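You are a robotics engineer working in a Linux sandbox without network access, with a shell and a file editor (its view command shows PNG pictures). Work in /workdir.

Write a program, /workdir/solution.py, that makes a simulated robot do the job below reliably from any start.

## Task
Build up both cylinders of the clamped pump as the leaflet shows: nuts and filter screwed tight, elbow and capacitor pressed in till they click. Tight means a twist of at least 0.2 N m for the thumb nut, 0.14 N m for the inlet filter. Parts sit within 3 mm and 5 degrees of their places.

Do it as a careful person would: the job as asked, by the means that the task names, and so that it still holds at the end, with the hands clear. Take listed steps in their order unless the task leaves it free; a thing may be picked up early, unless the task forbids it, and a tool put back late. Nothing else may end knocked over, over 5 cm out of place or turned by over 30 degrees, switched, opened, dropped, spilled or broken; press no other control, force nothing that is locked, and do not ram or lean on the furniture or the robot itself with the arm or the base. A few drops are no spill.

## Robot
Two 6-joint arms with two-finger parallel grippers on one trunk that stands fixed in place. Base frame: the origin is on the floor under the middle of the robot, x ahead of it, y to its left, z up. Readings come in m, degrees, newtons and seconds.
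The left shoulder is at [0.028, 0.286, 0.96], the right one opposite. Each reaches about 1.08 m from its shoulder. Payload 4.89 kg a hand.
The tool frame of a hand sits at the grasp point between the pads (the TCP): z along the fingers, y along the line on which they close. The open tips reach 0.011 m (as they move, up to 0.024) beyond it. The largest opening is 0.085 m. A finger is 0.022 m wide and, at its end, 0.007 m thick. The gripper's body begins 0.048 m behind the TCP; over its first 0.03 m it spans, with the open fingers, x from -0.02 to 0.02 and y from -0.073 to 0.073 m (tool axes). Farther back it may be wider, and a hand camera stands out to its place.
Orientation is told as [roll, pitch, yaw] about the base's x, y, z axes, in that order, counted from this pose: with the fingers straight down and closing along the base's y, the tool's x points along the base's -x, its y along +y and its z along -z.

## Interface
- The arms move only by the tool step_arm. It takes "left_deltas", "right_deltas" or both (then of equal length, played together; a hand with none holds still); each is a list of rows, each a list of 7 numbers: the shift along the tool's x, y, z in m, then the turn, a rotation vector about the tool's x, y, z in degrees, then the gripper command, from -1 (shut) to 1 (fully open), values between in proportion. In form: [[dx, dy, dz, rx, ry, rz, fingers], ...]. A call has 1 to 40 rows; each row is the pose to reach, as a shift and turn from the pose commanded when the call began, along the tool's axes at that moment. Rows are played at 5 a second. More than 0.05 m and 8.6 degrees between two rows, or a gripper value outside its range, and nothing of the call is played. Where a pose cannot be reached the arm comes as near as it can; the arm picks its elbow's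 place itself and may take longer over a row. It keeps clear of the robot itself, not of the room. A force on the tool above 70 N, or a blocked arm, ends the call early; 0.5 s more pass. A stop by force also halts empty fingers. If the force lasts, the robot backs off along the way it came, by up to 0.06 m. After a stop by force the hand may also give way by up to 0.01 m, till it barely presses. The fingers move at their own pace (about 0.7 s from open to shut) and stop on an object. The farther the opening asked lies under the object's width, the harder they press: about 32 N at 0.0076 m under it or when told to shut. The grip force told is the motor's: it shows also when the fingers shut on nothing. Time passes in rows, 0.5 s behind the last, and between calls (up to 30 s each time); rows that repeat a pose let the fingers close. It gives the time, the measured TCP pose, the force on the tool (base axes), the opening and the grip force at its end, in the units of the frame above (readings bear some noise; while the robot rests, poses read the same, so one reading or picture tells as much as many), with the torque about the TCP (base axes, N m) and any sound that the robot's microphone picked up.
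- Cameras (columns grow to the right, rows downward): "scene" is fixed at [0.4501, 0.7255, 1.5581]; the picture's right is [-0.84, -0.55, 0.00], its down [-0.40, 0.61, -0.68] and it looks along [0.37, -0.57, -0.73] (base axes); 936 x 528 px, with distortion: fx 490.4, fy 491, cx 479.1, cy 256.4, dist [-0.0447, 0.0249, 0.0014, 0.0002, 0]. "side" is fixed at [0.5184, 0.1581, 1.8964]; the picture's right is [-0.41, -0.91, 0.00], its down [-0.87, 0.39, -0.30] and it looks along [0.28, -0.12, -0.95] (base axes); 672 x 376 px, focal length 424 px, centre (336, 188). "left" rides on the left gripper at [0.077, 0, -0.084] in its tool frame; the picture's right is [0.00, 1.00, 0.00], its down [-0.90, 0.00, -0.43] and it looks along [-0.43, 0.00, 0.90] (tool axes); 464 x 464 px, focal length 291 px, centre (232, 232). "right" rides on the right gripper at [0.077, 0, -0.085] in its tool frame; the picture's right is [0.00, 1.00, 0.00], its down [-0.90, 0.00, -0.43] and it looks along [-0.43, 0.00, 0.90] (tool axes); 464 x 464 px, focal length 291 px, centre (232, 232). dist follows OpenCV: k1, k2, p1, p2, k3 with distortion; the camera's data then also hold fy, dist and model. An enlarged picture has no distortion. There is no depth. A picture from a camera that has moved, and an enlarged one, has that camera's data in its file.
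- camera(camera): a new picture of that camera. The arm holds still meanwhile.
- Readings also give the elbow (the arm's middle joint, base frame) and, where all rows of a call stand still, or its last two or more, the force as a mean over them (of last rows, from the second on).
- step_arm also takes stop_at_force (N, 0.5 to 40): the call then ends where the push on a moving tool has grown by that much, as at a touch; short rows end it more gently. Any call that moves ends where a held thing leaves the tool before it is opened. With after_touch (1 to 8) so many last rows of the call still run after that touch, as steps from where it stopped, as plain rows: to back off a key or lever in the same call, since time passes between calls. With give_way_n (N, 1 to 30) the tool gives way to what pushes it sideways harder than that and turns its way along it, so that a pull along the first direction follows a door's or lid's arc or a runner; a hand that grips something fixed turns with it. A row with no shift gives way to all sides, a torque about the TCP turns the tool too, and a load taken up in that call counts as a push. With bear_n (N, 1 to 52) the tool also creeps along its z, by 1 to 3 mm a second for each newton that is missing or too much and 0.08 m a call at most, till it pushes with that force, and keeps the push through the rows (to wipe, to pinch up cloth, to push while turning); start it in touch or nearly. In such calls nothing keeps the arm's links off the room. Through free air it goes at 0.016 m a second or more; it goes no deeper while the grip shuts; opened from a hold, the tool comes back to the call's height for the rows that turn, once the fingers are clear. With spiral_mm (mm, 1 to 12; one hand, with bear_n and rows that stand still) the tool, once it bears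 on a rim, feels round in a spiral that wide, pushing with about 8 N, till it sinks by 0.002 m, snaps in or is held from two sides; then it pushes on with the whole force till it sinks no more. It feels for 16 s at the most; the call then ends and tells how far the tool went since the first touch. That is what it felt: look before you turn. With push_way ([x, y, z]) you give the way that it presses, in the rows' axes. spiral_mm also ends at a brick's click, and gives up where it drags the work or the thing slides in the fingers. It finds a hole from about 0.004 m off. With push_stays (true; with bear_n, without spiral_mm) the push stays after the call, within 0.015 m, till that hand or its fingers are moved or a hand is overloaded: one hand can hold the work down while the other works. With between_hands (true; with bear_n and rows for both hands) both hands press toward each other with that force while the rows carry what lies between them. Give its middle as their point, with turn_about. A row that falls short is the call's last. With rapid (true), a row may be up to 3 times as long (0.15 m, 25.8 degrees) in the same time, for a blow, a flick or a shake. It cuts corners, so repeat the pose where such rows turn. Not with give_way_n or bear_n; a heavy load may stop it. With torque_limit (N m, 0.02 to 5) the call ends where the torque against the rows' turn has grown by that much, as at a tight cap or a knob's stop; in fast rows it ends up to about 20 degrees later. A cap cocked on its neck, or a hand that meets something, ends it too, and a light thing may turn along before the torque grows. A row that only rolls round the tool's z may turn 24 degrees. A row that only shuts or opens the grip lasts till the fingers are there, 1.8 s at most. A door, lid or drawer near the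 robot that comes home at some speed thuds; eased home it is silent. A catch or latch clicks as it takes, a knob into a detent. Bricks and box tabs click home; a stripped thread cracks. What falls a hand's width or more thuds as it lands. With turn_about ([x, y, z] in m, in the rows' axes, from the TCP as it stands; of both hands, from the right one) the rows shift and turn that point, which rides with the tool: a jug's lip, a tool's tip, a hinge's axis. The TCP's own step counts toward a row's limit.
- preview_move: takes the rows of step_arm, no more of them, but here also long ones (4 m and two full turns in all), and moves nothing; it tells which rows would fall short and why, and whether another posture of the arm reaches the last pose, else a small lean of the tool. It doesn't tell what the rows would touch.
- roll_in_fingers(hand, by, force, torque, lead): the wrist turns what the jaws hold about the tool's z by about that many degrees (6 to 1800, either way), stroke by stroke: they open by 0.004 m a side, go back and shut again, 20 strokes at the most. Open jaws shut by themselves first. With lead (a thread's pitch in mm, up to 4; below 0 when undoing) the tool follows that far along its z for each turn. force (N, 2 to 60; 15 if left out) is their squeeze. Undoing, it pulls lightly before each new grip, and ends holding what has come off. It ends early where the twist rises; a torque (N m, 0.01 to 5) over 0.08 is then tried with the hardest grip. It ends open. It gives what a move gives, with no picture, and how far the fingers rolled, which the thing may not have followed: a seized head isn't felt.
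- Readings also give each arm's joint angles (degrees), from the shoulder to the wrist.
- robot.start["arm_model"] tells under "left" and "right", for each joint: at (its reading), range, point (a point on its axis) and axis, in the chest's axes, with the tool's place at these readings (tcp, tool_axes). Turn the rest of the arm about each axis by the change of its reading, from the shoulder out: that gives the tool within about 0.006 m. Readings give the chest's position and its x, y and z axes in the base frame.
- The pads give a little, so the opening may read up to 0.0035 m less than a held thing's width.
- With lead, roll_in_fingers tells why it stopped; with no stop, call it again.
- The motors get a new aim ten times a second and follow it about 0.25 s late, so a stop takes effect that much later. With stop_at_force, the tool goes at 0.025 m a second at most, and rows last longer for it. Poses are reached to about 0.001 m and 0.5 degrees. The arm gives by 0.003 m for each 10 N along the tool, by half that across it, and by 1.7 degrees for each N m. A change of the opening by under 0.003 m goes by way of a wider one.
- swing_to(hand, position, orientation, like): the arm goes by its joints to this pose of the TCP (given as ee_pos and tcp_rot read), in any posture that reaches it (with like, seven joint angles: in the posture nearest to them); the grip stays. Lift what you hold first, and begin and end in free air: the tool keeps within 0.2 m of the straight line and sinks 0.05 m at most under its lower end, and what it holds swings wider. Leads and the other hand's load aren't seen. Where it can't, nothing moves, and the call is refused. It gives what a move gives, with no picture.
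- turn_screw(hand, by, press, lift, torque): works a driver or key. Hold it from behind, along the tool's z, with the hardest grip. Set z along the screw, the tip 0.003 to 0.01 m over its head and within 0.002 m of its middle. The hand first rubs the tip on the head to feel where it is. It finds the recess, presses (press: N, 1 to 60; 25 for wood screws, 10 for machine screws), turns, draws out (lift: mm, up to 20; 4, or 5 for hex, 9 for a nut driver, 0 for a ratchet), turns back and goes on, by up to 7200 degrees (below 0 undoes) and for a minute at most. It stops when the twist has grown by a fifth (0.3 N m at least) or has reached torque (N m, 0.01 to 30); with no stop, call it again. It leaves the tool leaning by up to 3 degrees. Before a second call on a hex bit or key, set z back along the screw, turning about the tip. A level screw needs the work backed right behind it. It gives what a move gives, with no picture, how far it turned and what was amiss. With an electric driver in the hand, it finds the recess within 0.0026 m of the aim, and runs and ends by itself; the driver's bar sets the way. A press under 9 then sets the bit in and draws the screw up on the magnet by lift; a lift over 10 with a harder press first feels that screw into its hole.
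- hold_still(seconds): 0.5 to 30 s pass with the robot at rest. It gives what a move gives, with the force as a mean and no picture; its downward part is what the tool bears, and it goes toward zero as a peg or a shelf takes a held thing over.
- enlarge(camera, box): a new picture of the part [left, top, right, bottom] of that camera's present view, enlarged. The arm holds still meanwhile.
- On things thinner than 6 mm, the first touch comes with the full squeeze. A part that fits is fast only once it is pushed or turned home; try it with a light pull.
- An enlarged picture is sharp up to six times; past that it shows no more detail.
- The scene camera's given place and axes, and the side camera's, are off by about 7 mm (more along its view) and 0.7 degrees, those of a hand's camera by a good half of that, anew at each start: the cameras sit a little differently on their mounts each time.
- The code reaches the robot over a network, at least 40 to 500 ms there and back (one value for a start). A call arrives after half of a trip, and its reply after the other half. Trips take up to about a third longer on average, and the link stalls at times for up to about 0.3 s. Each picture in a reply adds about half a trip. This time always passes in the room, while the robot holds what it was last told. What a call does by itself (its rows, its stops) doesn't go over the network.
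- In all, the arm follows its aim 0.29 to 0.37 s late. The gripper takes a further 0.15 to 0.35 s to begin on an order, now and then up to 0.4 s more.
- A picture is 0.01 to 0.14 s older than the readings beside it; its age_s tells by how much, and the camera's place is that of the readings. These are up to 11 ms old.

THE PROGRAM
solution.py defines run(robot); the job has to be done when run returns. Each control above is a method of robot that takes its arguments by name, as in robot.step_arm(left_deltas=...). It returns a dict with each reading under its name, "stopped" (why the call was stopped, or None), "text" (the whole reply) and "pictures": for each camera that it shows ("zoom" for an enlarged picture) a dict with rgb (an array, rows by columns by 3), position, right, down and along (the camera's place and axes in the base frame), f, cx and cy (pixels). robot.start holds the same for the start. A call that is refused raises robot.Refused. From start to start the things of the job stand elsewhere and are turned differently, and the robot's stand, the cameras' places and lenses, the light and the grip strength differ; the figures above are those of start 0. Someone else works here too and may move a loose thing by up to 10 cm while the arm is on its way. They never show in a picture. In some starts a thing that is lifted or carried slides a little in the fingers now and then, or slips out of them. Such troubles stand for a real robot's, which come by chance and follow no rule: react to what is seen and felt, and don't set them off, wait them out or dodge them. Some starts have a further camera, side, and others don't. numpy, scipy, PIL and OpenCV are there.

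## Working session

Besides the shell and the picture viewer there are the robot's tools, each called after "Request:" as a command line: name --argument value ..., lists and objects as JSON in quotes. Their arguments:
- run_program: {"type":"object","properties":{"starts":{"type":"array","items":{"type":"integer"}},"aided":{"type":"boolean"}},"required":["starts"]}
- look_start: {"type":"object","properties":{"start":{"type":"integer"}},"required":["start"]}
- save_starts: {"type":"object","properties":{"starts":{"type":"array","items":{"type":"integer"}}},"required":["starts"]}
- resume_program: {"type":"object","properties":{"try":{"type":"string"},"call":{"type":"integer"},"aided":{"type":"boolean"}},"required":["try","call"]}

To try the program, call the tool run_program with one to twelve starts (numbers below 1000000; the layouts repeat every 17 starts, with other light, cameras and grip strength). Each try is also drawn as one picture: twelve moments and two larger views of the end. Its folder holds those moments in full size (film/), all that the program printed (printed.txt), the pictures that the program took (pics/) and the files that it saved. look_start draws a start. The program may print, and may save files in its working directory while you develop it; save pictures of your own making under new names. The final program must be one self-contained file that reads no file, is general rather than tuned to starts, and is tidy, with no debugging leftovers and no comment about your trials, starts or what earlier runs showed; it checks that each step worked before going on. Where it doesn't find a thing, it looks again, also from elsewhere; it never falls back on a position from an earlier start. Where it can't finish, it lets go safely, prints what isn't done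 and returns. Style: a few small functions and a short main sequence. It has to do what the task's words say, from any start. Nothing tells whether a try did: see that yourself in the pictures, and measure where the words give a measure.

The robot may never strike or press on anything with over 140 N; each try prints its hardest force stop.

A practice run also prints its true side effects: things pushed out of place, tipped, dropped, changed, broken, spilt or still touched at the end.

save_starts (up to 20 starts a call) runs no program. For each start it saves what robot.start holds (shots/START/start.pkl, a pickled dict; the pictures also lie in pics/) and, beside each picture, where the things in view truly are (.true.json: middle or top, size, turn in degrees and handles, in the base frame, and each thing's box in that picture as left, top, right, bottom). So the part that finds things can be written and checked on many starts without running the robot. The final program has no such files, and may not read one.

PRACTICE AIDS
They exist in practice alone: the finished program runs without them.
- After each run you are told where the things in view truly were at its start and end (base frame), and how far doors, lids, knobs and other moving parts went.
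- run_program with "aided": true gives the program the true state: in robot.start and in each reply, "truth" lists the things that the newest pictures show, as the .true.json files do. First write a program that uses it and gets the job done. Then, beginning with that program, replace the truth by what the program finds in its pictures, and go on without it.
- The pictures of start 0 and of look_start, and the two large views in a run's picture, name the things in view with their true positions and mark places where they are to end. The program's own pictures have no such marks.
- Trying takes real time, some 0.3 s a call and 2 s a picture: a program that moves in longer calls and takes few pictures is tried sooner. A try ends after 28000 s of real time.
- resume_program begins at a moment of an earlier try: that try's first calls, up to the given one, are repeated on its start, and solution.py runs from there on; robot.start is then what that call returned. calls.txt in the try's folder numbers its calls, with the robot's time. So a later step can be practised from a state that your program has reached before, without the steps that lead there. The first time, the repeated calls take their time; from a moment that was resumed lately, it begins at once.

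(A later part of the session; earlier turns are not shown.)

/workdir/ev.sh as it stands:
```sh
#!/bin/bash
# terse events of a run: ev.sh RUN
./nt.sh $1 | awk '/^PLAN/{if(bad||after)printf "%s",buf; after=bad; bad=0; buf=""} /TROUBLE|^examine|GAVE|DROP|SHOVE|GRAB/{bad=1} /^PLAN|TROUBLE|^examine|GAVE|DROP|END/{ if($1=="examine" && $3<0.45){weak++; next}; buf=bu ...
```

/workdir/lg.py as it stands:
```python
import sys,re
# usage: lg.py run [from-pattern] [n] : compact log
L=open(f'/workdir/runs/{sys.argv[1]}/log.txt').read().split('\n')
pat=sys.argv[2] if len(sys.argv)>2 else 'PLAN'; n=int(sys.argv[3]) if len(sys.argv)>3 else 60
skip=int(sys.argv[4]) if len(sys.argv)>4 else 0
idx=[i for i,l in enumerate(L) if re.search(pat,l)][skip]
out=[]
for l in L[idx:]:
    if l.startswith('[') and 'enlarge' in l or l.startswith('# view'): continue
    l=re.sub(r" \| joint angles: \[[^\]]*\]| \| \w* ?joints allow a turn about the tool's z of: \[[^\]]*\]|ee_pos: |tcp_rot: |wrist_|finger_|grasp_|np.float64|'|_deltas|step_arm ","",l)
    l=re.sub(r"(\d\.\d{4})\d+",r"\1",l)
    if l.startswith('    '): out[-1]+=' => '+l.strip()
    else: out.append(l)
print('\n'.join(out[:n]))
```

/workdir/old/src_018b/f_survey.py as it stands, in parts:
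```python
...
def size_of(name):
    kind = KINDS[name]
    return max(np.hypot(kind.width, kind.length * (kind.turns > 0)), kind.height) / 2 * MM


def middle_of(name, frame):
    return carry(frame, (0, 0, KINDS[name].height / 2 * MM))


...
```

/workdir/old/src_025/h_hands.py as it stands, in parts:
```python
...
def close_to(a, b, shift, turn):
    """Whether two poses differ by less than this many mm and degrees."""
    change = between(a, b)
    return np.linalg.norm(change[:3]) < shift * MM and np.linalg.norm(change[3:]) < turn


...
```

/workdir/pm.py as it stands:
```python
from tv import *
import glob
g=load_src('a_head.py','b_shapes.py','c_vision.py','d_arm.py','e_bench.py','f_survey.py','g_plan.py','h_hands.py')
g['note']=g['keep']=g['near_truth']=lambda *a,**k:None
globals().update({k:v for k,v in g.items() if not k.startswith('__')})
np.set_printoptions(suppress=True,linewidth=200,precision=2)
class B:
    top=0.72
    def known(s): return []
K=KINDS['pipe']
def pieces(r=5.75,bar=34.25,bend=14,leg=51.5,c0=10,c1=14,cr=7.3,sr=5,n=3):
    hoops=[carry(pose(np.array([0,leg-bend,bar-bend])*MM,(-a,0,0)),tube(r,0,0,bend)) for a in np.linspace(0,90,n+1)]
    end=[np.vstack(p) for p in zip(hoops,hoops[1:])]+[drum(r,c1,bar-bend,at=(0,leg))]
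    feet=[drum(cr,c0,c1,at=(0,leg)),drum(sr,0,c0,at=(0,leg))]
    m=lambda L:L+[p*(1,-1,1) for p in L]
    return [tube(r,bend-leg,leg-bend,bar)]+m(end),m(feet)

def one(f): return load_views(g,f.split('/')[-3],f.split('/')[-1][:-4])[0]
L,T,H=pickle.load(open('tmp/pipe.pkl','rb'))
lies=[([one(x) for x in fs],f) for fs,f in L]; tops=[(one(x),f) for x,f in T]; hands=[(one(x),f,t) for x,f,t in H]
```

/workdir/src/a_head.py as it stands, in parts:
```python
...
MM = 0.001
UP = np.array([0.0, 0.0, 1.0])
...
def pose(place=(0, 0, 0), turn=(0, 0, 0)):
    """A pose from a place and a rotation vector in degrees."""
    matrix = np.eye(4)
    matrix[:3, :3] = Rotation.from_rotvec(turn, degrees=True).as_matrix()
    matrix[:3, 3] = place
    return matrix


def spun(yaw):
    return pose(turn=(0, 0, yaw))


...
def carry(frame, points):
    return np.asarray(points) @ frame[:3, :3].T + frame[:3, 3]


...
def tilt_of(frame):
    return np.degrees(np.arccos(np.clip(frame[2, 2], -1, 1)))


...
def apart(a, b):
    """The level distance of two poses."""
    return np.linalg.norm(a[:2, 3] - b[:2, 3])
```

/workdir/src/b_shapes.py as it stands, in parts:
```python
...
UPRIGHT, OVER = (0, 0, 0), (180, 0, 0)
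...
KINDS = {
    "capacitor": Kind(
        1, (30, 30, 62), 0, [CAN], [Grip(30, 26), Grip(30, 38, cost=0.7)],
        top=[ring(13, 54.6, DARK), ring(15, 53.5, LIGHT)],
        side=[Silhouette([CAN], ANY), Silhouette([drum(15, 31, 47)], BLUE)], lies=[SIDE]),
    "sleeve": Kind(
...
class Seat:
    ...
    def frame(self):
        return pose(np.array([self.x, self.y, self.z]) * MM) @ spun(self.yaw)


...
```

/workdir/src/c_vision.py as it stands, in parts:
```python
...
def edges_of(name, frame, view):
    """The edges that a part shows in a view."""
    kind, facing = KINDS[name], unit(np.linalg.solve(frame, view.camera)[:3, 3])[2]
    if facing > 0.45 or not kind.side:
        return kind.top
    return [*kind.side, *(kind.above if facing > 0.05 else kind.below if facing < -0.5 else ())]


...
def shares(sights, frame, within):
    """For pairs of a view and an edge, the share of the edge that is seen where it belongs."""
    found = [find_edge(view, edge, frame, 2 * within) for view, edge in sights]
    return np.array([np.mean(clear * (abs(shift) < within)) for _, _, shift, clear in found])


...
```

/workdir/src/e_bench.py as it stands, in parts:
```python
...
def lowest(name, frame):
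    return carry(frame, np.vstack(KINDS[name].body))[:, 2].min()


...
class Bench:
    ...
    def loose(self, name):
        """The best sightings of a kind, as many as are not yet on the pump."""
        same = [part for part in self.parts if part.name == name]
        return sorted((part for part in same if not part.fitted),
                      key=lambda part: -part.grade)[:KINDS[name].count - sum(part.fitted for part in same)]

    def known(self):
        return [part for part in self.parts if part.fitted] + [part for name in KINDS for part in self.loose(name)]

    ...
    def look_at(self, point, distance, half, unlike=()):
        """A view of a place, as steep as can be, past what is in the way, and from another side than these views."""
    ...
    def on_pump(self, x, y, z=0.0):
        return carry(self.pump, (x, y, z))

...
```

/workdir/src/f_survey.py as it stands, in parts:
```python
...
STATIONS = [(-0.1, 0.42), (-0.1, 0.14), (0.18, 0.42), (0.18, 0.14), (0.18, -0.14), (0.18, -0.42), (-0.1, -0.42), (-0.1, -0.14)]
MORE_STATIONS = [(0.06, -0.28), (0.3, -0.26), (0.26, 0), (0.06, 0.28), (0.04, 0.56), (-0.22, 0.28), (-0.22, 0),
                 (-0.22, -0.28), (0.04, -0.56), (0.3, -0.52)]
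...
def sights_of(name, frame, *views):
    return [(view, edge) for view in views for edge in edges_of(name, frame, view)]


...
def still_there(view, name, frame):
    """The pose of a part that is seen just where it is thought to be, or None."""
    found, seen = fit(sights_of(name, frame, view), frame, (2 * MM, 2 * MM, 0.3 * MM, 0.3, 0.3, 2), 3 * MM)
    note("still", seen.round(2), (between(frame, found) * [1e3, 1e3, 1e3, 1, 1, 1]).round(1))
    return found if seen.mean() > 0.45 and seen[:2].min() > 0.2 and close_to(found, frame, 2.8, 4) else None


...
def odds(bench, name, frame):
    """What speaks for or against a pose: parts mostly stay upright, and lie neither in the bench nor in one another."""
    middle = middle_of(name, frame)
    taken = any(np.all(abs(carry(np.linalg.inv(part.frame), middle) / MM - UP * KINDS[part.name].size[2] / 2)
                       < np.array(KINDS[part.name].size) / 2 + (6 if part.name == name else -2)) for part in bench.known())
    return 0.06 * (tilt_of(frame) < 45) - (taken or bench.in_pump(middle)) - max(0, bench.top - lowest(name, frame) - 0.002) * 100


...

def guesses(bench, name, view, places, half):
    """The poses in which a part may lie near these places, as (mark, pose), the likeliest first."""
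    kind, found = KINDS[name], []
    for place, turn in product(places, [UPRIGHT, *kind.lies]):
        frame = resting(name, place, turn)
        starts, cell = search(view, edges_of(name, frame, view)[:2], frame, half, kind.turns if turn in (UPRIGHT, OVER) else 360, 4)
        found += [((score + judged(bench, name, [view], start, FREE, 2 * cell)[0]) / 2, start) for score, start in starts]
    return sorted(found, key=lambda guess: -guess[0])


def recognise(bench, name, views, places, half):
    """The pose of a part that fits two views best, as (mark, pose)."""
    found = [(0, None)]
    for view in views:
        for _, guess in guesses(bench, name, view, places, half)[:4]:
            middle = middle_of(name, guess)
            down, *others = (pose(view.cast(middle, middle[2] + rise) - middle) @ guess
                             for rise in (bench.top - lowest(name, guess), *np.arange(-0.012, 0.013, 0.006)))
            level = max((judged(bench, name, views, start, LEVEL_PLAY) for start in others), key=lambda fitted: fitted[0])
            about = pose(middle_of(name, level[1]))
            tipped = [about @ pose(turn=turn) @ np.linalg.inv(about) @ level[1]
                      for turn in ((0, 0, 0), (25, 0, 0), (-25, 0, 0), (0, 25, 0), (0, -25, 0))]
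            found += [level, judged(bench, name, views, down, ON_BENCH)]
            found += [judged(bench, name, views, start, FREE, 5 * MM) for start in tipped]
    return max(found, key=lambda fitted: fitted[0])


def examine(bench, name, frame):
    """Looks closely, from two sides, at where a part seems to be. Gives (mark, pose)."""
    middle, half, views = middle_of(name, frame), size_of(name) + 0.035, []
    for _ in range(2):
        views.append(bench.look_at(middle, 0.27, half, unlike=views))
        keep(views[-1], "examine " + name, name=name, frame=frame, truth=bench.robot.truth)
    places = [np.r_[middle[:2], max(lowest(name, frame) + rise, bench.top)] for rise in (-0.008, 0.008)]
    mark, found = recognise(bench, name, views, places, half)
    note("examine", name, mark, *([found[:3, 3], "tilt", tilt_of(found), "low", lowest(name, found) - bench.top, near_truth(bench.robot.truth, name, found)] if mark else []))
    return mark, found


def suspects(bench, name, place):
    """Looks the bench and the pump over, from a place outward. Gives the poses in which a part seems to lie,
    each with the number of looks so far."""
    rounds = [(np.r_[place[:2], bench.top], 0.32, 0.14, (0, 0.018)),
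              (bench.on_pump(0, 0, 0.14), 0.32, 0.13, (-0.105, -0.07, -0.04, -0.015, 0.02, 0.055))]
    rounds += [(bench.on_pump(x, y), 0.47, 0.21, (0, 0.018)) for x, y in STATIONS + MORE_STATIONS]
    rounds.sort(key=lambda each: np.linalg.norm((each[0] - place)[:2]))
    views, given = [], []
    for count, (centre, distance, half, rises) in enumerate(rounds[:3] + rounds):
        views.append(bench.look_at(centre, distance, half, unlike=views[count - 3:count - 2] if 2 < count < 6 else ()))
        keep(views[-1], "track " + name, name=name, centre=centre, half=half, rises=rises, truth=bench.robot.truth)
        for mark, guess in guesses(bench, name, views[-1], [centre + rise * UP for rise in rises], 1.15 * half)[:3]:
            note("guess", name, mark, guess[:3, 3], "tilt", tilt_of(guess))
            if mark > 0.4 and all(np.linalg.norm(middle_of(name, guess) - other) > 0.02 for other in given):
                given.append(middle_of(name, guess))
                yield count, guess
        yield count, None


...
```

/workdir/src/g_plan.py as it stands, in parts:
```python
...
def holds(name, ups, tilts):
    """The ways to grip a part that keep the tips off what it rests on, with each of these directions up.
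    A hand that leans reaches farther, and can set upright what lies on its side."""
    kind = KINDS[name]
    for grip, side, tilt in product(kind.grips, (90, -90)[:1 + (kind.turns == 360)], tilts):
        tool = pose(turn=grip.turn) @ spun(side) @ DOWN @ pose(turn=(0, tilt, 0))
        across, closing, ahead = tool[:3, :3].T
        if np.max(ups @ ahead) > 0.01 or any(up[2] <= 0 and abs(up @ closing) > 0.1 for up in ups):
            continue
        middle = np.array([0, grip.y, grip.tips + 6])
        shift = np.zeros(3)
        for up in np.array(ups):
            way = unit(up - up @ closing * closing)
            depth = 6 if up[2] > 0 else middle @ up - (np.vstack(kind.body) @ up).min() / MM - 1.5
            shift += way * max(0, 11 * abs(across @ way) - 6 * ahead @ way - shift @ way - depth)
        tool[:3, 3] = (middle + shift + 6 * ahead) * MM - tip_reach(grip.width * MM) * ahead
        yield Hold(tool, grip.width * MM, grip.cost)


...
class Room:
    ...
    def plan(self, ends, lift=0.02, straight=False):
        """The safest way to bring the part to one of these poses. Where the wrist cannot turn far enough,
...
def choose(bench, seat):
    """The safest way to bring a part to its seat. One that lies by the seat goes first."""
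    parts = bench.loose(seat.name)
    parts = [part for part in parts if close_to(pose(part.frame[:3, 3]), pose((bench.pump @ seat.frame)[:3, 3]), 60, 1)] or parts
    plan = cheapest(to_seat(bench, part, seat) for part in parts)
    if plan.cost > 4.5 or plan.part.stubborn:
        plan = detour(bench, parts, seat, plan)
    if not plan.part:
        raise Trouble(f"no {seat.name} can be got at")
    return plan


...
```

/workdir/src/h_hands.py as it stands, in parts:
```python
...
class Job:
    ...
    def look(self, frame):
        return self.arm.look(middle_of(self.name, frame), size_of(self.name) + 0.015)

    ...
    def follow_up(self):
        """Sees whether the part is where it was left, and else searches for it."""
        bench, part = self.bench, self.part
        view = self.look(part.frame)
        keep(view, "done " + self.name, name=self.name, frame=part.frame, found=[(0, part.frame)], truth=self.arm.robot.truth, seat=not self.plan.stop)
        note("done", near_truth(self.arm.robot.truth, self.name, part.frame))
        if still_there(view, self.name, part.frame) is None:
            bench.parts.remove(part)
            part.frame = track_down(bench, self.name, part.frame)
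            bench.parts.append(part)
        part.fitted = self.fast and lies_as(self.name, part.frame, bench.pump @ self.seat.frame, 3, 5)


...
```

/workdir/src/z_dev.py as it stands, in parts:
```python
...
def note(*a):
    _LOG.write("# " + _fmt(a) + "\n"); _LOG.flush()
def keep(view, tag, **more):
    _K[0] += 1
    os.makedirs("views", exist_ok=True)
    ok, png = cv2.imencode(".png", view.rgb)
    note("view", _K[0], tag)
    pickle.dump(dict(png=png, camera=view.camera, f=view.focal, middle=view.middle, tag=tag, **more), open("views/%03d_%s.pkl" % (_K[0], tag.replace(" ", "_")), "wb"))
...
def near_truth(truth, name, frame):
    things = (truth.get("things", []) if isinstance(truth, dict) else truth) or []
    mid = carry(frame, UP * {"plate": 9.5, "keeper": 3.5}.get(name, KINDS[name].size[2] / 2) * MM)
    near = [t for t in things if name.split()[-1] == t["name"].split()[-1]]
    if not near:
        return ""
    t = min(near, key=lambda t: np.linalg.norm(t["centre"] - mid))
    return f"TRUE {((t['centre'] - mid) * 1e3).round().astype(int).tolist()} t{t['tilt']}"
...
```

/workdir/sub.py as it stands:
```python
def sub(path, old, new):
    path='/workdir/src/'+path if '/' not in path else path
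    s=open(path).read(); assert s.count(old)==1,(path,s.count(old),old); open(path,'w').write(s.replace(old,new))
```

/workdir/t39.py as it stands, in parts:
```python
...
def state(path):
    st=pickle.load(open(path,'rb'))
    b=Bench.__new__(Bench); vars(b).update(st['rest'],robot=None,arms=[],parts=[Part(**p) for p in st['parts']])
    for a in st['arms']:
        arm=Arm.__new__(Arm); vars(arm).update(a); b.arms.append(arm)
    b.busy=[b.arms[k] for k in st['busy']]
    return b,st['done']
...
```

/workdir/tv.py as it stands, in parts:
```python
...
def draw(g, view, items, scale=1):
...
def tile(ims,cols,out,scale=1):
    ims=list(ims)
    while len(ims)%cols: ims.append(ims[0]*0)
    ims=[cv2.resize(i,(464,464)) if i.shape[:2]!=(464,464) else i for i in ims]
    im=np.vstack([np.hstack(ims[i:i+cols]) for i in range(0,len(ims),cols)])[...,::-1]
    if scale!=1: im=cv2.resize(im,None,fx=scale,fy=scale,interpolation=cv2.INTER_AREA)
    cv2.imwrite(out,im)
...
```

View /workdir/tmp/v.png

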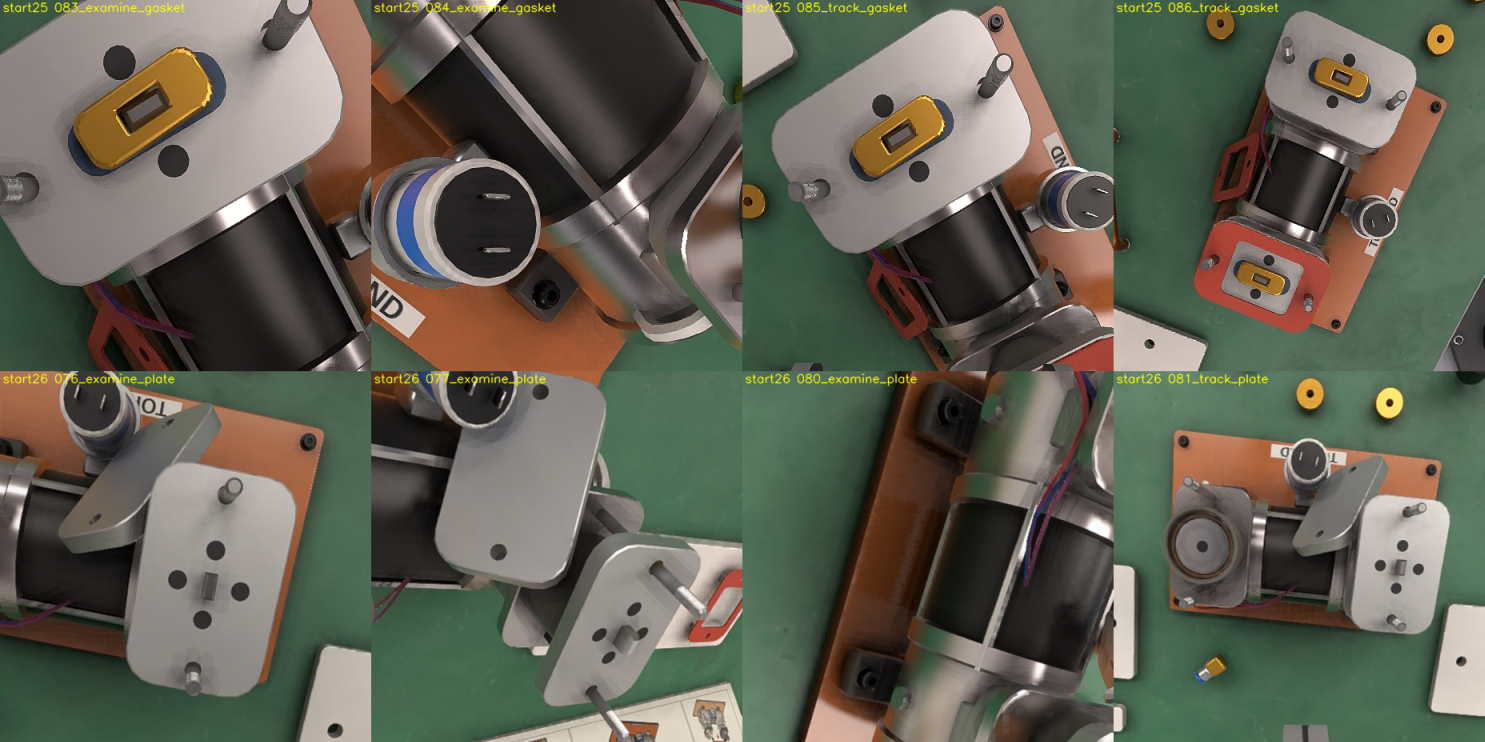

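```bash
cd /workdir; cp -r src old/src_029; cat > tmp/p1.py <<'EOF'
from sub import sub
sub('src/g_plan.py', "(np.vstack(kind.body) @ up).min() / MM - 1.5", "(kind.body[0] @ up).min() / MM - 1.5")
sub('src/f_survey.py', "(6 if part.name == name else -2)) for part in bench.known())", "(-2 if part.fitted and part.name != name else 6))\n                for part in bench.known())")
sub('src/f_survey.py', '''def guesses(bench, name, view, places, half):
    """The poses in which a part may lie near these places, as (mark, pose), the likeliest first."""
    kind, found = KINDS[name], []
    for place, turn in product(places, [UPRIGHT, *kind.lies]):
''', '''def attitudes(name, propped):
    """The turns from upright in which a part rests by itself, or in which something may prop it up."""
    kind = KINDS[name]
    askew = product(range(30, 91 if kind.thin else 151, 30), range(0, kind.turns or 1, 45))
    return [tuple(carry(spun(way), (tilt, 0, 0))) for tilt, way in askew] if propped else [UPRIGHT, *kind.lies]


def guesses(bench, name, view, places, half, turns):
    """The poses in which a part may lie near these places, as (mark, pose), the likeliest first."""
    kind, found = KINDS[name], []
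    for place, turn in product(places, turns):
''')
sub('src/f_survey.py', "def recognise(bench, name, views, places, half):", "def recognise(bench, name, views, places, half, turns):")
sub('src/f_survey.py', "guesses(bench, name, view, places, half)[:4]", "guesses(bench, name, view, places, half, turns)[:4]")
EOF
cat sub.py; PYTHONPATH=. python tmp/p1.py; ls runs/029_start26/state* runs/029_start25/state*
cat > t42.py <<'EOF'
from t39 import *
def loc(b,f,name): return (carry(np.linalg.inv(b.pump),middle_of(name,f))*1e3).round()
ims=[]
for run,st,name,tr,ex in (('029_start26','state_54*','plate',[78,81],[(76,77)]),('029_start25','state_60*','gasket',[85,86],[(85,86)])):
    b,d=state((glob.glob(f'runs/{run}/{st}') or glob.glob(f'runs/{run}/state_59*'))[0])
    V=lambda k: one(glob.glob(f'runs/{run}/views/{k:03d}_*')[0])
    for k in tr:
        v=V(k); i=v.info; t=time.time()
        G=guesses(b,name,v,[i['centre']+r*UP for r in i['rises']],1.15*i['half'],attitudes(name,True))
        print(run,k,i['rises'],time.time()-t,[(round(m,2),loc(b,f,name).tolist(),round(tilt_of(f))) for m,f in G[:6]])
        ims.append(draw(g,v,[('',edges_of(name,f,v),f) for m,f in G[:1]]))
    for ks in ex:
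        vs=[V(k) for k in ks]; f=G[0][1]; mid=middle_of(name,f); t=time.time()
        m,f=recognise(b,name,vs,[np.r_[mid[:2],max(lowest(name,f)+r,b.top)] for r in (-0.008,0.008)],size_of(name)+0.035,attitudes(name,True))
        print('rec',m,loc(b,f,name),tilt_of(f),time.time()-t,[ (t['name'],t['tilt'],(carry(np.linalg.inv(b.pump),t['centre'])*1e3).round()) for t in vs[1].info['truth'] if name in t['name']])
        ims+=[draw(g,v,[('',edges_of(name,f,v),f)]) for v in vs]
tile(ims,4,'tmp/v.png',0.8)
EOF
OMP_NUM_THREADS=1 python t42.py
```

```text
def sub(path, old, new):
    path='/workdir/src/'+path if '/' not in path else path
    s=open(path).read(); assert s.count(old)==1,(path,s.count(old),old); open(path,'w').write(s.replace(old,new))
runs/029_start25/state_00_54.pkl
runs/029_start25/state_01_76.pkl
runs/029_start25/state_02_101.pkl
runs/029_start25/state_03_127.pkl
runs/029_start25/state_04_154.pkl
runs/029_start25/state_05_182.pkl
runs/029_start25/state_06_210.pkl
runs/029_start25/state_07_236.pkl
runs/029_start25/state_08_262.pkl
runs/029_start25/state_09_311.pkl
runs/029_start25/state_10_335.pkl
runs/029_start25/state_11_426.pkl
runs/029_start25/state_12_564.pkl
runs/029_start25/state_13_729.pkl
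runs/029_start25/state_14_755.pkl
runs/029_start25/state_15_812.pkl
runs/029_start25/state_16_874.pkl
runs/029_start25/state_17_943.pkl
runs/029_start25/state_18_1079.pkl
runs/029_start25/state_19_1105.pkl
runs/029_start25/state_60_426.pkl
runs/029_start25/state_99_54.pkl
runs/029_start26/state_00_78.pkl
runs/029_start26/state_01_142.pkl
runs/029_start26/state_02_170.pkl
runs/029_start26/state_03_199.pkl
runs/029_start26/state_04_257.pkl
runs/029_start26/state_54_663.pkl
runs/029_start26/state_99_58.pkl
029_start26 78 (0, 0.018) 8.190095663070679 [(np.float64(0.65), [49.0, -18.0, 28.0], 90), (np.float64(0.59), [46.0, -16.0, 46.0], 90), (np.float64(0.59), [45.0, -0.0, 43.0], 90), (np.float64(0.58), [45.0, 2.0, 43.0], 90), (np.float64(0.5), [67.0, 139.0, 28.0], 90), (np.float64(0.48), [64.0, 133.0, 46.0], 90)]
029_start26 81 (-0.105, -0.07, -0.04, -0.015, 0.02, 0.055) 19.887821435928345 [(np.float64(0.61), [4.0, -30.0, 113.0], 90), (np.float64(0.6), [32.0, -13.0, 188.0], 90), (np.float64(0.58), [37.0, -7.0, 143.0], 90), (np.float64(0.56), [-40.0, 26.0, 111.0], 120), (np.float64(0.55), [30.0, -19.0, 223.0], 90), (np.float64(0.55), [-3.0, 52.0, 235.0], 60)]
rec 0.6907546080483331 [-40.  27. 112.] 116.85497207467611 20.4305317401886 [('ported valve plate', 0, array([ -1.,  65., 166.])), ('ported valve plate', 117, array([-37.,  30., 109.]))]
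029_start25 85 (0, 0.018) 3.9702422618865967 [(np.float64(0.4), [55.0, 11.0, 38.0], 60), (np.float64(0.39), [64.0, 20.0, 28.0], 90), (np.float64(0.36), [61.0, 17.0, 46.0], 90), (np.float64(0.36), [55.0, 4.0, 39.0], 60), (np.float64(0.33), [57.0, 7.0, 61.0], 90), (np.float64(0.32), [50.0, 7.0, 56.0], 60)]
029_start25 86 (-0.105, -0.07, -0.04, -0.015, 0.02, 0.055) 11.889062643051147 [(np.float64(0.61), [-1.0, 69.0, 147.0], 30), (np.float64(0.57), [-0.0, 55.0, 210.0], 30), (np.float64(0.48), [0.0, 55.0, 218.0], 30), (np.float64(0.45), [0.0, 56.0, 218.0], 30), (np.float64(0.43), [0.0, 54.0, 217.0], 30), (np.float64(0.43), [9.0, 75.0, 122.0], 30)]
rec 0.2091570700465897 [65. 12. 28.] 89.99999969667964 9.789293050765991 [('head gasket', 117, array([60., 10., 42.])), ('head gasket', 0, array([ -1.,  66., 167.]))]
```

```bash
cd /workdir; cat > t43.py <<'EOF'
from t39 import *
def loc(b,f,name): return (carry(np.linalg.inv(b.pump),middle_of(name,f))*1e3).round()
for run,st,name in [[('029_start26','state_54*','plate'),('029_start25','state_60*','gasket')],[('029_start31','state_54*','plate')]][int(sys.argv[1])]:
    b,d=state(glob.glob(f'runs/{run}/{st}')[0])
    fs=sorted(glob.glob(f'runs/{run}/views/*_examine_{name}.pkl')); seen=[]
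    for f1,f2 in zip(fs[::2],fs[1::2]):
        vs=[one(f1),one(f2)]; f=vs[0].info['frame']; mid=middle_of(name,f); l=loc(b,f,name)
        if np.hypot(*l[:2])>150 or any(np.linalg.norm(l-o)<20 for o in seen): continue
        seen.append(l); t=time.time()
        m,f=recognise(b,name,vs,[np.r_[mid[:2],max(lowest(name,f)+r,b.top)] for r in (-0.008,0.008)],size_of(name)+0.035,attitudes(name,True))
        if f is not None: print(run,f1[-22:-19],l,'%.2f'%m,loc(b,f,name),round(tilt_of(f)),'%.0fs'%(time.time()-t),[ (t['tilt'],(carry(np.linalg.inv(b.pump),t['centre'])*1e3).round().tolist()) for t in vs[1].info['truth'] if name in t['name']],flush=True)
EOF
(OMP_NUM_THREADS=1 timeout 500 python t43.py 0 > tmp/o0.txt 2>&1 &  OMP_NUM_THREADS=1 timeout 500 python t43.py 1 > tmp/o1.txt 2>&1; wait); cat tmp/o0.txt tmp/o1.txt
```

```text
029_start26 /06 [-6. 26.  5.] 0.25 [57. -3. 31.] 66 21s [(0, [138.0, 106.0, 10.0]), (150, [-28.0, 21.0, 115.0])]
029_start26 /06 [-30.  20. 114.] 0.76 [-29.  20. 119.] 149 30s [(0, [138.0, 106.0, 10.0]), (150, [-28.0, 21.0, 115.0])]
029_start26 /07 [ -9.  54. 119.] 0.32 [45. -7. 43.] 90 29s [(0, [-1.0, 65.0, 166.0]), (117, [-37.0, 30.0, 109.0])]
029_start26 /07 [45. -0. 43.] 0.42 [43. 10. 40.] 120 21s [(0, [-1.0, 65.0, 166.0]), (117, [-37.0, 30.0, 109.0])]
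029_start26 /08 [  4. -30. 113.] 0.55 [-39.  27. 114.] 117 19s [(0, [-1.0, 65.0, 166.0]), (117, [-37.0, 30.0, 109.0])]
029_start26 /08 [ 37.  -7. 143.] 0.39 [ 52. -69.  43.] 90 24s [(0, [-1.0, 65.0, 166.0]), (117, [-37.0, 30.0, 109.0])]
029_start26 /08 [ -5.  29. 168.] 0.34 [47.  1. 43.] 90 27s [(0, [-1.0, 65.0, 166.0]), (117, [-37.0, 30.0, 109.0])]
029_start26 /08 [-93.  13.  43.] 0.41 [-98.   6.  39.] 85 26s [(0, [-1.0, 65.0, 166.0]), (117, [-37.0, 30.0, 109.0])]
029_start26 /09 [-93.  24.  61.] 0.41 [-92.   5.  45.] 90 20s [(0, [-1.0, 65.0, 166.0]), (117, [-37.0, 30.0, 109.0])]
029_start26 /09 [-29. -53. 168.] 0.36 [ 19.  -4. 144.] 90 21s [(0, [-1.0, 65.0, 166.0]), (117, [-37.0, 30.0, 109.0])]
029_start26 /09 [-52. -45.  78.] 0.42 [-88.  -8.  43.] 90 21s [(0, [-1.0, 65.0, 166.0]), (117, [-37.0, 30.0, 109.0])]
029_start26 /09 [  5. -66. 113.] 0.51 [  -0. -102.  105.] 88 22s [(0, [-1.0, 65.0, 166.0]), (117, [-37.0, 30.0, 109.0])]
029_start26 /13 [-116.   -0.   61.] 0.33 [-101.    0.   69.] 90 26s [(0, [-1.0, 65.0, 166.0]), (117, [-37.0, 30.0, 109.0])]
029_start26 /13 [ 40. -11. 113.] 0.42 [ 54. -71.  43.] 90 23s [(0, [-1.0, 65.0, 166.0]), (117, [-37.0, 30.0, 109.0])]
029_start26 /14 [ 33.  -8. 168.] 0.39 [  7.  32. 138.] 90 16s [(0, [-1.0, 65.0, 166.0]), (117, [-37.0, 30.0, 109.0])]
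029_start26 /15 [-94. -23.  61.] 0.43 [-94.  11.  44.] 90 17s [(0, [-1.0, 65.0, 166.0]), (117, [-37.0, 30.0, 109.0])]
029_start26 /21 [ 28.   0. 203.] 0.34 [ 55. -16.  40.] 120 18s [(0, [-1.0, 65.0, 166.0]), (117, [-37.0, 30.0, 109.0])]
029_start25 083 [  0. -48.   1.] 0.19 [-49. -75.  22.] 30 10s [(117, [60.0, 10.0, 42.0]), (0, [-1.0, 66.0, 167.0])]
029_start25 090 [63. 53. 71.] 0.23 [ 66. -11.  43.] 90 9s [(117, [60.0, 10.0, 42.0]), (0, [-1.0, 66.0, 167.0])]
029_start31 /19 [-98.  72.   5.] 0.96 [-110.   69.   13.] 11 23s [(11, [-111.0, 69.0, 18.0]), (0, [-120.0, -225.0, 10.0])]
029_start31 /20 [-39. -23.   5.] 0.27 [-46. -50.  44.] 90 30s [(180, [-607.0, -949.0, -710.0]), (0, [0.0, 65.0, 166.0])]
029_start31 /20 [  2.  31. 113.] 0.43 [ 10.  37. 104.] 90 30s [(180, [-607.0, -949.0, -710.0]), (0, [0.0, 65.0, 166.0])]
029_start31 /21 [ -2.  27. 168.] 0.53 [-29.   0. 151.] 90 18s [(180, [-607.0, -949.0, -710.0]), (0, [0.0, 65.0, 166.0])]
029_start31 /21 [ -2.  24. 203.] 0.38 [ -2.  61. 178.] 26 18s [(180, [-607.0, -949.0, -710.0]), (0, [0.0, 65.0, 166.0])]
029_start31 /21 [-93. -23.  61.] 0.46 [-91.  -5.  43.] 90 24s [(180, [-607.0, -949.0, -710.0]), (0, [0.0, 65.0, 166.0])]
029_start31 /21 [-31. -13. 143.] 0.47 [-25.  -7. 124.] 87 27s [(180, [-607.0, -949.0, -710.0]), (0, [0.0, 65.0, 166.0])]
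029_start31 /22 [-12.  -0. 113.] 0.53 [-20.  -2. 115.] 90 22s [(180, [-607.0, -949.0, -710.0]), (0, [0.0, 65.0, 166.0])]
029_start31 /22 [  1. -59. 113.] 0.38 [  20. -107.   43.] 90 21s [(180, [-607.0, -949.0, -710.0]), (0, [0.0, 65.0, 166.0])]
029_start31 /22 [-93.  19.  61.] 0.44 [-92.   4.  46.] 90 23s [(180, [-607.0, -949.0, -710.0]), (0, [0.0, 65.0, 166.0])]
029_start31 /23 [-109.    4.   43.] 0.54 [-95. -11.  28.] 90 20s [(180, [-607.0, -949.0, -710.0]), (0, [0.0, 65.0, 166.0])]
029_start31 /28 [  24. -108.   14.] 0.51 [ 57. -83.  28.] 90 19s [(180, [-607.0, -949.0, -710.0]), (0, [0.0, 65.0, 166.0])]
029_start31 /37 [-18.   4. 143.] 0.33 [-35.  37. 127.] 81 23s [(180, [-607.0, -949.0, -710.0]), (0, [0.0, 65.0, 166.0])]
```

```bash
cd /workdir; cat > tmp/p2.py <<'EOF'
from sub import sub
sub('src/f_survey.py', '''    """The turns from upright in which a part rests by itself, or in which something may prop it up."""
    kind = KINDS[name]
    askew = product(range(30, 91 if kind.thin else 151, 30), range(0, kind.turns or 1, 45))
    return [tuple(carry(spun(way), (tilt, 0, 0))) for tilt, way in askew] if propped else [UPRIGHT, *kind.lies]
''', '''    """The turns from upright in which a part rests by itself, and those in which the pump may prop it up."""
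    kind = KINDS[name]
    askew = product(range(30, 91 if kind.thin else 151, 30), range(0, kind.turns or 1, 45))
    return [UPRIGHT, *kind.lies] + [tuple(carry(spun(way), (tilt, 0, 0))) for tilt, way in askew if propped]
''')
sub('src/f_survey.py', "mark, found = recognise(bench, name, views, places, half)", "mark, found = recognise(bench, name, views, places, half, attitudes(name, apart(frame, bench.pump) < 0.17))")
sub('src/f_survey.py', '''    rounds = [(np.r_[place[:2], bench.top], 0.32, 0.14, (0, 0.018)),
              (bench.on_pump(0, 0, 0.14), 0.32, 0.13, (-0.105, -0.07, -0.04, -0.015, 0.02, 0.055))]
    rounds += [(bench.on_pump(x, y), 0.47, 0.21, (0, 0.018)) for x, y in STATIONS + MORE_STATIONS]
    rounds.sort(key=lambda each: np.linalg.norm((each[0] - place)[:2]))
    views, given = [], []
    for count, (centre, distance, half, rises) in enumerate(rounds[:3] + rounds):
        views.append(bench.look_at(centre, distance, half, unlike=views[count - 3:count - 2] if 2 < count < 6 else ()))
        keep(views[-1], "track " + name, name=name, centre=centre, half=half, rises=rises, truth=bench.robot.truth)
        for mark, guess in guesses(bench, name, views[-1], [centre + rise * UP for rise in rises], 1.15 * half)[:3]:
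            note("guess", name, mark, guess[:3, 3], "tilt", tilt_of(guess))
            if mark > 0.4 and all(np.linalg.norm(middle_of(name, guess) - other) > 0.02 for other in given):
                given.append(middle_of(name, guess))
                yield count, guess
        yield count, None
''', '''    over_pump = (bench.on_pump(0, 0, 0.14), 0.32, 0.13, (-0.105, -0.07, -0.04, -0.015, 0.02, 0.055))
    rounds = [(np.r_[place[:2], bench.top], 0.32, 0.14, (0, 0.018)), over_pump]
    rounds += [(bench.on_pump(x, y), 0.47, 0.21, (0, 0.018)) for x, y in STATIONS + MORE_STATIONS]
    rounds.sort(key=lambda each: np.linalg.norm((each[0] - place)[:2]))
    by_pump = [(bench.on_pump(x, y, 0.03), 0.3, 0.11, (-0.03, -0.01, 0.02)) for x, y in product((0.07, -0.08), (0.07, -0.07))]
    views, given = [], []
    for count, (centre, distance, half, rises) in enumerate(rounds[:3] + rounds + 2 * [over_pump, *by_pump]):
        views.append((centre, bench.look_at(centre, distance, half, unlike=[view for at, view in views if at is centre])))
        keep(views[-1][1], "track " + name, name=name, centre=centre, half=half, rises=rises, truth=bench.robot.truth)
        places, turns = [centre + rise * UP for rise in rises], attitudes(name, count >= len(rounds) + 3)
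        for mark, guess in guesses(bench, name, views[-1][1], places, 1.15 * half, turns)[:4]:
            note("guess", name, mark, guess[:3, 3], "tilt", tilt_of(guess))
            if mark > 0.38 and all(np.linalg.norm(middle_of(name, guess) - other) > 0.02 for other in given):
                given.append(middle_of(name, guess))
                yield count, guess
        yield count, None
''')
EOF
PYTHONPATH=. python tmp/p2.py; ./ev.sh 029_start25 | cut -c1-170 | head -40; python lg.py 029_start25 'out of reach' 3 | cut -c1-900
```

```text
PLAN keeper right 0.5 seat lean 0 0 [0.83 -0.347 0.741] tilt 0 0 401.9
DROP keeper 0.089 [41.0 -148.0 201.0]
TROUBLE the fingers have no hold on the keeper
examine keeper 0.970 [0.777 -0.236 0.720] tilt 0.0 low 0.0 TRUE [0 0 -1] t0
PLAN keeper right 9.0 seat lean 30 30 [0.778 -0.237 0.72] tilt 0 0 514.8
PLAN gasket left 1.0 seat lean 8 8 [0.826 0.291 0.741] tilt 0 0 480.6
DROP gasket 0.040 [7.0 -9.0 229.0]
TROUBLE the fingers have no hold on the gasket
(2 weak) GAVE UP the gasket was not found
PLAN inlet head left 0.7 seat lean 0 0 [0.704 0.377 0.72] tilt 0 0 809.5
DROP inlet head 0.005 [-1.0 85.0 237.0]
TROUBLE the fingers have no hold on the inlet head
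examine inlet head 0.208 [0.787 -0.009 0.763] tilt 90.0 low -0.0 TRUE [-186 193 -31] t173
examine inlet head 0.428 [0.797 -0.105 0.772] tilt 90.000 low 0.009 TRUE [-171 284 -41] t173
examine inlet head 0.349 [0.762 -0.1 0.824] tilt 115.311 low 0.055 TRUE [-137 281 -87] t173
examine inlet head 0.365 [0.743 -0.104 0.851] tilt 120.588 low 0.082 TRUE [-118 285 -113] t173
examine inlet head 0.386 [0.743 -0.1 0.937] tilt 90.0 low 0.174 TRUE [-142 281 -205] t173
examine inlet head 0.895 [0.613 0.180 0.745] tilt 173.28 low -0.000 TRUE [0 0 0] t173
PLAN inlet head left 19.5 STOP lean 45 45 [0.613 0.18 0.745] tilt 173 90 946.9
PLAN inlet head right 8.8 seat lean 75 15 [0.582 0.121 0.763] tilt 90 0 807.3
TROUBLE the right arm did not arrive (None)
examine inlet head 0.837 [0.563 0.132 0.763] tilt 90.000 low -0.0 TRUE [-3 2 0] t90
PLAN inlet head right 5.7 seat lean 38 53 [0.564 0.132 0.763] tilt 90 0 1012.3
TROUBLE the inlet head is not where it was
examine inlet head 0.947 [0.582 0.121 0.763] tilt 90.000 low -0.0 TRUE [0 0 0] t90
PLAN inlet head right 9.4 STOP lean 45 45 [0.583 0.121 0.763] tilt 90 0 1035.9
PLAN outlet head right 0.9 seat lean 0 0 [0.624 -0.5 0.72] tilt 0 0 1136.6
DROP outlet head 0.026 [-12.0 -97.0 237.0]
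TROUBLE the fingers have no hold on the outlet head
examine outlet head 0.223 [0.811 -0.123 0.763] tilt 90.0 low -0.0 TRUE [-81 97 138] t0
examine outlet head 0.413 [0.712 -0.094 0.864] tilt 90.000 low 0.101 TRUE [14 60 36] t0
examine outlet head 0.508 [0.742 -0.102 0.920] tilt 89.999 low 0.157 TRUE [-16 67 -20] t0
examine outlet head 0.406 [0.734 -0.116 0.932] tilt 89.999 low 0.169 TRUE [-7 77 -31] t0
examine outlet head 0.606 [0.659 -0.322 0.748] tilt 165.110 low -0.003 TRUE [0 0 1] t166
examine outlet head 0.217 [0.770 -0.222 0.763] tilt 90.000 low 0.0 TRUE [-113 -111 -27] t166
examine outlet head 0.480 [0.805 -0.100 0.788] tilt 89.999 low 0.025 TRUE [-53 66 112] t0
examine outlet head 0.506 [0.802 -0.156 0.767] tilt 90.000 low 0.004 TRUE [-50 122 134] t0
examine outlet head 0.354 [0.737 -0.102 0.828] tilt 90.364 low 0.064 TRUE [-10 67 73] t0
PLAN outlet head right 19.8 STOP lean 47 45 [0.66 -0.322 0.748] tilt 165 90 1351.1
examine outlet head 0.779 [0.632 -0.585 0.763] tilt 90.0 low 0.0 TRUE [0 0 0] t90Traceback (most recent call last):
  File "/workdir/lg.py", line 12, in <module>
    if l.startswith('    '): out[-1]+=' => '+l.strip()
                             ~~~^^^^
IndexError: list index out of range
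```

```bash
cd /workdir; for r in runs/02[5-9]*; do grep -A3 -E '^# view [0-9]+ done (inlet|outlet)' $r/log.txt | grep -E '^# (still|done)' | paste - - | sed "s|^|$(basename $r) |" | cut -c1-150; done; grep -B3 -A3 'out of reach' runs/029_start25/log.txt | cut -c1-700 | head -20
```

```text
025_start1 # done [0.02, 0.02, 0.0, 0.0] [-0.0, 0.1, 0.0, -0.0, -0.0, -0.1] TRUE [10, 65, 0] t0	# done [0.52, 1.0, 0.69, 0.3] [-0.6, -0.2, -0.1, -0.2,
025_start1 # done [0.69, 0.84, 1.0, 0.45] [0.8, 0.1, -0.1, 0.2, -0.0, -0.2] TRUE [0, 1, 0] t0	
025_start2 # done [0.61, 1.0, 1.0, 0.13] [-0.0, 0.5, -0.2, -0.1, -0.0, -0.2] TRUE [0, 0, 0] t0	# done [0.67, 0.76, 0.87, 0.28] [-0.0, -0.5, -0.1, 0.1,
025_start3 # done [0.74, 1.0, 0.5, 0.34] [0.4, -0.4, -0.1, -0.2, 0.0, -0.1] TRUE [0, 0, 0] t0	# done [0.71, 0.82, 1.0, 0.29] [-0.9, -0.4, -0.1, 0.1, -
025_start4 # done [0.52, 1.0, 1.0, 0.41] [0.1, -0.6, -0.1, -0.1, -0.0, -1.0] TRUE [0, 0, 0] t0	# done [0.67, 0.82, 0.98, 0.5] [0.1, 0.9, 0.1, -0.0, -0
026_start11 # done [0.7, 0.97, 0.41, 0.27] [0.5, 0.4, -0.1, -0.2, 0.0, -0.1] TRUE [1, 0, 0] t0	# done [0.03, 0.05, 0.04, 0.1] [0.7, -0.2, -0.0, -0.0, 
026_start11 # done [0.34, 0.61, 1.0, 0.63] [-0.6, -0.9, -0.1, -0.1, -0.0, 0.5] TRUE [1, 0, 0] t0	
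026_start6 # done [0.01, 0.0, 0.0, 0.0] [-0.3, -0.2, -0.0, 0.0, 0.0, 0.1] TRUE [-36, 26, 13] t12	# done [1.0, 0.97] [-0.4, -0.0, 0.7, -0.0, -0.8, -0.0
026_start6 # done [0.44, 0.05, 0.05, 0.5] [-0.3, -0.1, 0.4, 0.0, -1.0, -0.0] TRUE [3, -2, 0] t90	# done [0.02, 0.03, 0.05, 0.06] [0.2, 0.9, 0.0, -0.0,
026_start6 # done [1.0, 0.99] [0.4, 0.1, 0.5, 0.0, -0.0, 0.0] TRUE [3, -1, 0] t90	# done [0.41, 0.0, 0.12, 0.81] [2.9, -0.4, -0.0, -0.2, 0.0, 0.1] TRU
026_start6 # done [0.75] [0.3, -0.1, 0.0, -0.1, 0.2, -0.0] TRUE [1, 0, 0] t90	# done [0.0] [0.0, 0.0, -0.0, -0.0, 0.0, 0.0] TRUE [1, 0, 0] t90
026_start7 # done [0.74, 1.0, 0.61, 0.18] [0.4, -1.1, -0.1, -0.2, 0.0, -0.5] TRUE [-1, 0, 0] t0	# done [0.7, 0.58, 0.97, 0.3] [-0.1, 0.7, -0.0, 0.1, -
027_start17 # done TRUE [-1, 1, 0] t0	# still [0.63, 1.0, 0.95, 0.31] [-0.5, -0.5, -0.2, -0.1, -0.0, 0.0]
027_start17 # done TRUE [0, 0, 0] t0	# still [0.69, 0.76, 1.0, 0.22] [-0.5, 0.1, -0.0, 0.1, -0.0, -0.0]
027_start29 # done TRUE [0, 1, 0] t0	# still [0.66, 1.0, 1.0, 0.34] [-0.4, 0.2, -0.2, -0.1, -0.0, 0.0]
027_start29 # done TRUE [0, 0, 0] t0	# still [0.39, 0.74, 1.0, 0.47] [-0.2, 0.3, -0.2, 0.1, -0.0, -0.2]
027_start33 # done TRUE [0, 0, 0] t0	# still [0.38, 0.97, 1.0, 0.25] [0.1, 0.1, -0.2, -0.1, -0.0, -0.0]
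027_start33 # done TRUE [0, 0, 0] t0	# still [0.73, 0.63, 1.0, 0.41] [0.2, 0.1, -0.2, 0.1, -0.1, -0.4]
029_start25 # done TRUE [-125, 216, -1] t173	# still [0.18, 0.06, 0.0, 0.0] [1.2, -1.0, 0.0, 0.0, -0.0, 0.2]
029_start25 # done TRUE [1, 0, 0] t90	# still [0.8899999856948853] [-0.1, 0.0, -0.5, -0.1, -0.5, 0.0]
029_start25 # done TRUE [1, 0, 0] t90	# still [0.43, 0.0] [-0.6, -0.0, -1.6, -0.1, -0.7, -0.0]
029_start25 # done TRUE [-3, 2, 0] t90	# still [0.69, 0.03] [0.0, 0.0, 0.2, 0.1, 0.1, 0.0]
029_start25 # done TRUE [2, 0, 0] t0	# still [1.0, 1.0, 1.0, 1.0] [-1.1, 1.8, -0.3, 0.0, -0.0, -0.1]
029_start25 # done TRUE [0, -1, 0] t0	# still [0.39, 0.97, 0.48, 0.45] [1.0, -0.1, -0.2, -0.1, -0.0, 0.0]
029_start25 # done TRUE [-82, -155, 3] t166	# still [0.18, 0.05, 0.06, 0.0] [-1.1, -0.1, -0.0, -0.0, 0.0, 0.2]
029_start25 # done TRUE [0, -2, 0] t90	# still [0.4000000059604645] [-0.4, 0.0, -0.4, 0.2, -0.7, 0.0]
029_start25 # done TRUE [0, 0, -2] t0	# still [0.15, 0.76, 1.0, 0.37] [0.6, -0.1, -0.1, 0.1, 0.0, -0.6]
[498] step_arm {'right_deltas': '21 rows, last [-0.058, 0.5465, 0.059, 62.459, -6.0711, -99.3407, 0.5059]'}
    clock: 999.6 | ee_pos: [0.536, -0.0733, 1.0415] | tcp_rot: [-42.9, 37.3, 93.3] | wrist_force: [0.2, -0.5, -0.9] | torque: [0.01, -0.01, 0.03] | finger_gap: 0.0641 | grasp_force: 0.0 | joint angles: [41.1, 15.4, 0.0, 110.2, 150.1, 140.2, -78.8] | right joints allow a turn about the tool's z of: [250.0, -90.0]
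[499] step_arm {'right_deltas': '12 rows, last [-0.2766, -0.0107, 0.0395, 7.399, 19.7883, -41.086, 0.5059]'}
    clock: 1001.0 | ee_pos: [0.5475, 0.0243, 1.0323] | tcp_rot: [-37.0, 56.6, 107.9] | wrist_force: [0.6, -0.1, -0.1] | torque: [0.05, 0.0, 0.0] | finger_gap: 0.0641 | grasp_force: 0.0 | joint angles: [49.3, 28.6, 0.0, 97.4, 146.8, 152.0, -91.7] | right hand out of reach, approached as far as the arm can: row 4 (row 4: the arm would meet the robot's body; short by 0.005 m and 1.0 degrees) | right joints allow a turn about the tool's z of: [120.0, 0.0]
# not arrived [0.1814, 0.1016, -0.0021, -2.1205, -10.943, 21.587]
[500] step_arm {'right_deltas': '5 rows, last [-0.2026, -0.0289, 0.0369, 2.1205, 10.943, -21.587, 0.5059]'}
    clock: 1001.9 | ee_pos: [0.5474, 0.0241, 1.0308] | tcp_rot: [-37.1, 56.6, 107.9] | wrist_force: [-0.1, 0.1, 1.6] | torque: [-0.02, 0.04, 0.0] | finger_gap: 0.0641 | grasp_force: 0.0 | joint angles: [49.3, 28.7, 0.0, 97.5, 147.2, 151.9, -91.8] | right hand out of reach, approached as far as the arm can: row 1 (row 1: the arm would meet the robot's body; short by 0.041 m and 5.0 degrees) | right joints allow a turn about the tool's z of: [120.0, 0.0]
# not arrived [0.18, 0.1018, -0.0017, -2.022, -10.9241, 21.5964]
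# TROUBLE the right arm did not arrive (None)
[501] camera {'camera': 'scene'}
```

```bash
cd /workdir; cat > tmp/p3.py <<'EOF'
from sub import sub
sub('src/g_plan.py', '''    """The safest way to bring a part to its seat. One that lies by the seat goes first."""
    parts = bench.loose(seat.name)
    parts = [part for part in parts if close_to(pose(part.frame[:3, 3]), pose((bench.pump @ seat.frame)[:3, 3]), 60, 1)] or parts
''', '''    """The safest way to bring a part to its seat. One that has fallen on the pump or against it goes first."""
    parts = bench.loose(seat.name)
    fallen = [part for part in parts if apart(part.frame, bench.pump) < 0.13]
    parts = sorted(fallen, key=lambda part: np.linalg.norm((part.frame - bench.pump @ seat.frame)[:3, 3]))[:1] or parts
''')
sub('src/h_hands.py', '''        """Sees whether the part is where it was left, and else searches for it."""
        bench, part = self.bench, self.part
        view = self.look(part.frame)
        keep(view, "done " + self.name, name=self.name, frame=part.frame, found=[(0, part.frame)], truth=self.arm.robot.truth, seat=not self.plan.stop)
        note("done", near_truth(self.arm.robot.truth, self.name, part.frame))
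        if still_there(view, self.name, part.frame) is None:
''', '''        """Sees whether the part is where it was left, also from above, and else searches for it."""
        bench, part = self.bench, self.part
        view = self.look(part.frame)
        keep(view, "done " + self.name, name=self.name, frame=part.frame, found=[(0, part.frame)], truth=self.arm.robot.truth, seat=not self.plan.stop)
        note("done", near_truth(self.arm.robot.truth, self.name, part.frame))
        if still_there(view, self.name, part.frame) is None:
            view = bench.look_at(middle_of(self.name, part.frame), 0.25, size_of(self.name) + 0.02)
            keep(view, "done " + self.name, name=self.name, frame=part.frame, found=[(0, part.frame)], truth=self.arm.robot.truth, seat=not self.plan.stop)
        if still_there(view, self.name, part.frame) is None:
''')
EOF
PYTHONPATH=. python tmp/p3.py; grep -n 'examine outlet head 0.606' -B8 runs/029_start25/log.txt | grep view; grep -n 'examine outlet head 0.608' -B8 runs/029_start25/log.txt | grep view
cat > t44.py <<'EOF'
from t39 import *
run='029_start25'
b,d=state(glob.glob(f'runs/{run}/state_12_*')[0]); name='outlet head'; b.parts=[p for p in b.parts if p.name!=name]; ims=[]
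for k in map(int,sys.argv[1:]):
    vs=[one(glob.glob(f'runs/{run}/views/{j:03d}_*')[0]) for j in (k,k+1)]; f=vs[0].info['frame']; mid=middle_of(name,f)
    m,f=recognise(b,name,vs,[np.r_[mid[:2],max(lowest(name,f)+r,b.top)] for r in (-0.008,0.008)],size_of(name)+0.035,attitudes(name,False))
    print(m,[shares(sights_of(name,f,v),f,0.6*MM).round(2) for v in vs],odds(b,name,f))
    ims+=[draw(g,v,[('',edges_of(name,f,v),f)]) for v in vs]
tile(ims,4,'tmp/v.png',0.8)
EOF
```

```text
1504-# view 170 examine outlet head
1508-# view 171 examine outlet head
1700-# view 197 examine outlet head
1704-# view 198 examine outlet head
```

```bash
cd /workdir; OMP_NUM_THREADS=1 python t44.py 170 197
```

```text
0.33641809463500977 [array([0.71], dtype=float32), array([0.27], dtype=float32)] 0.0
0.6085334319467981 [array([0.24, 1.  , 1.  , 0.69]), array([0.5 , 0.87, 1.  , 0.46])] 0.06
```

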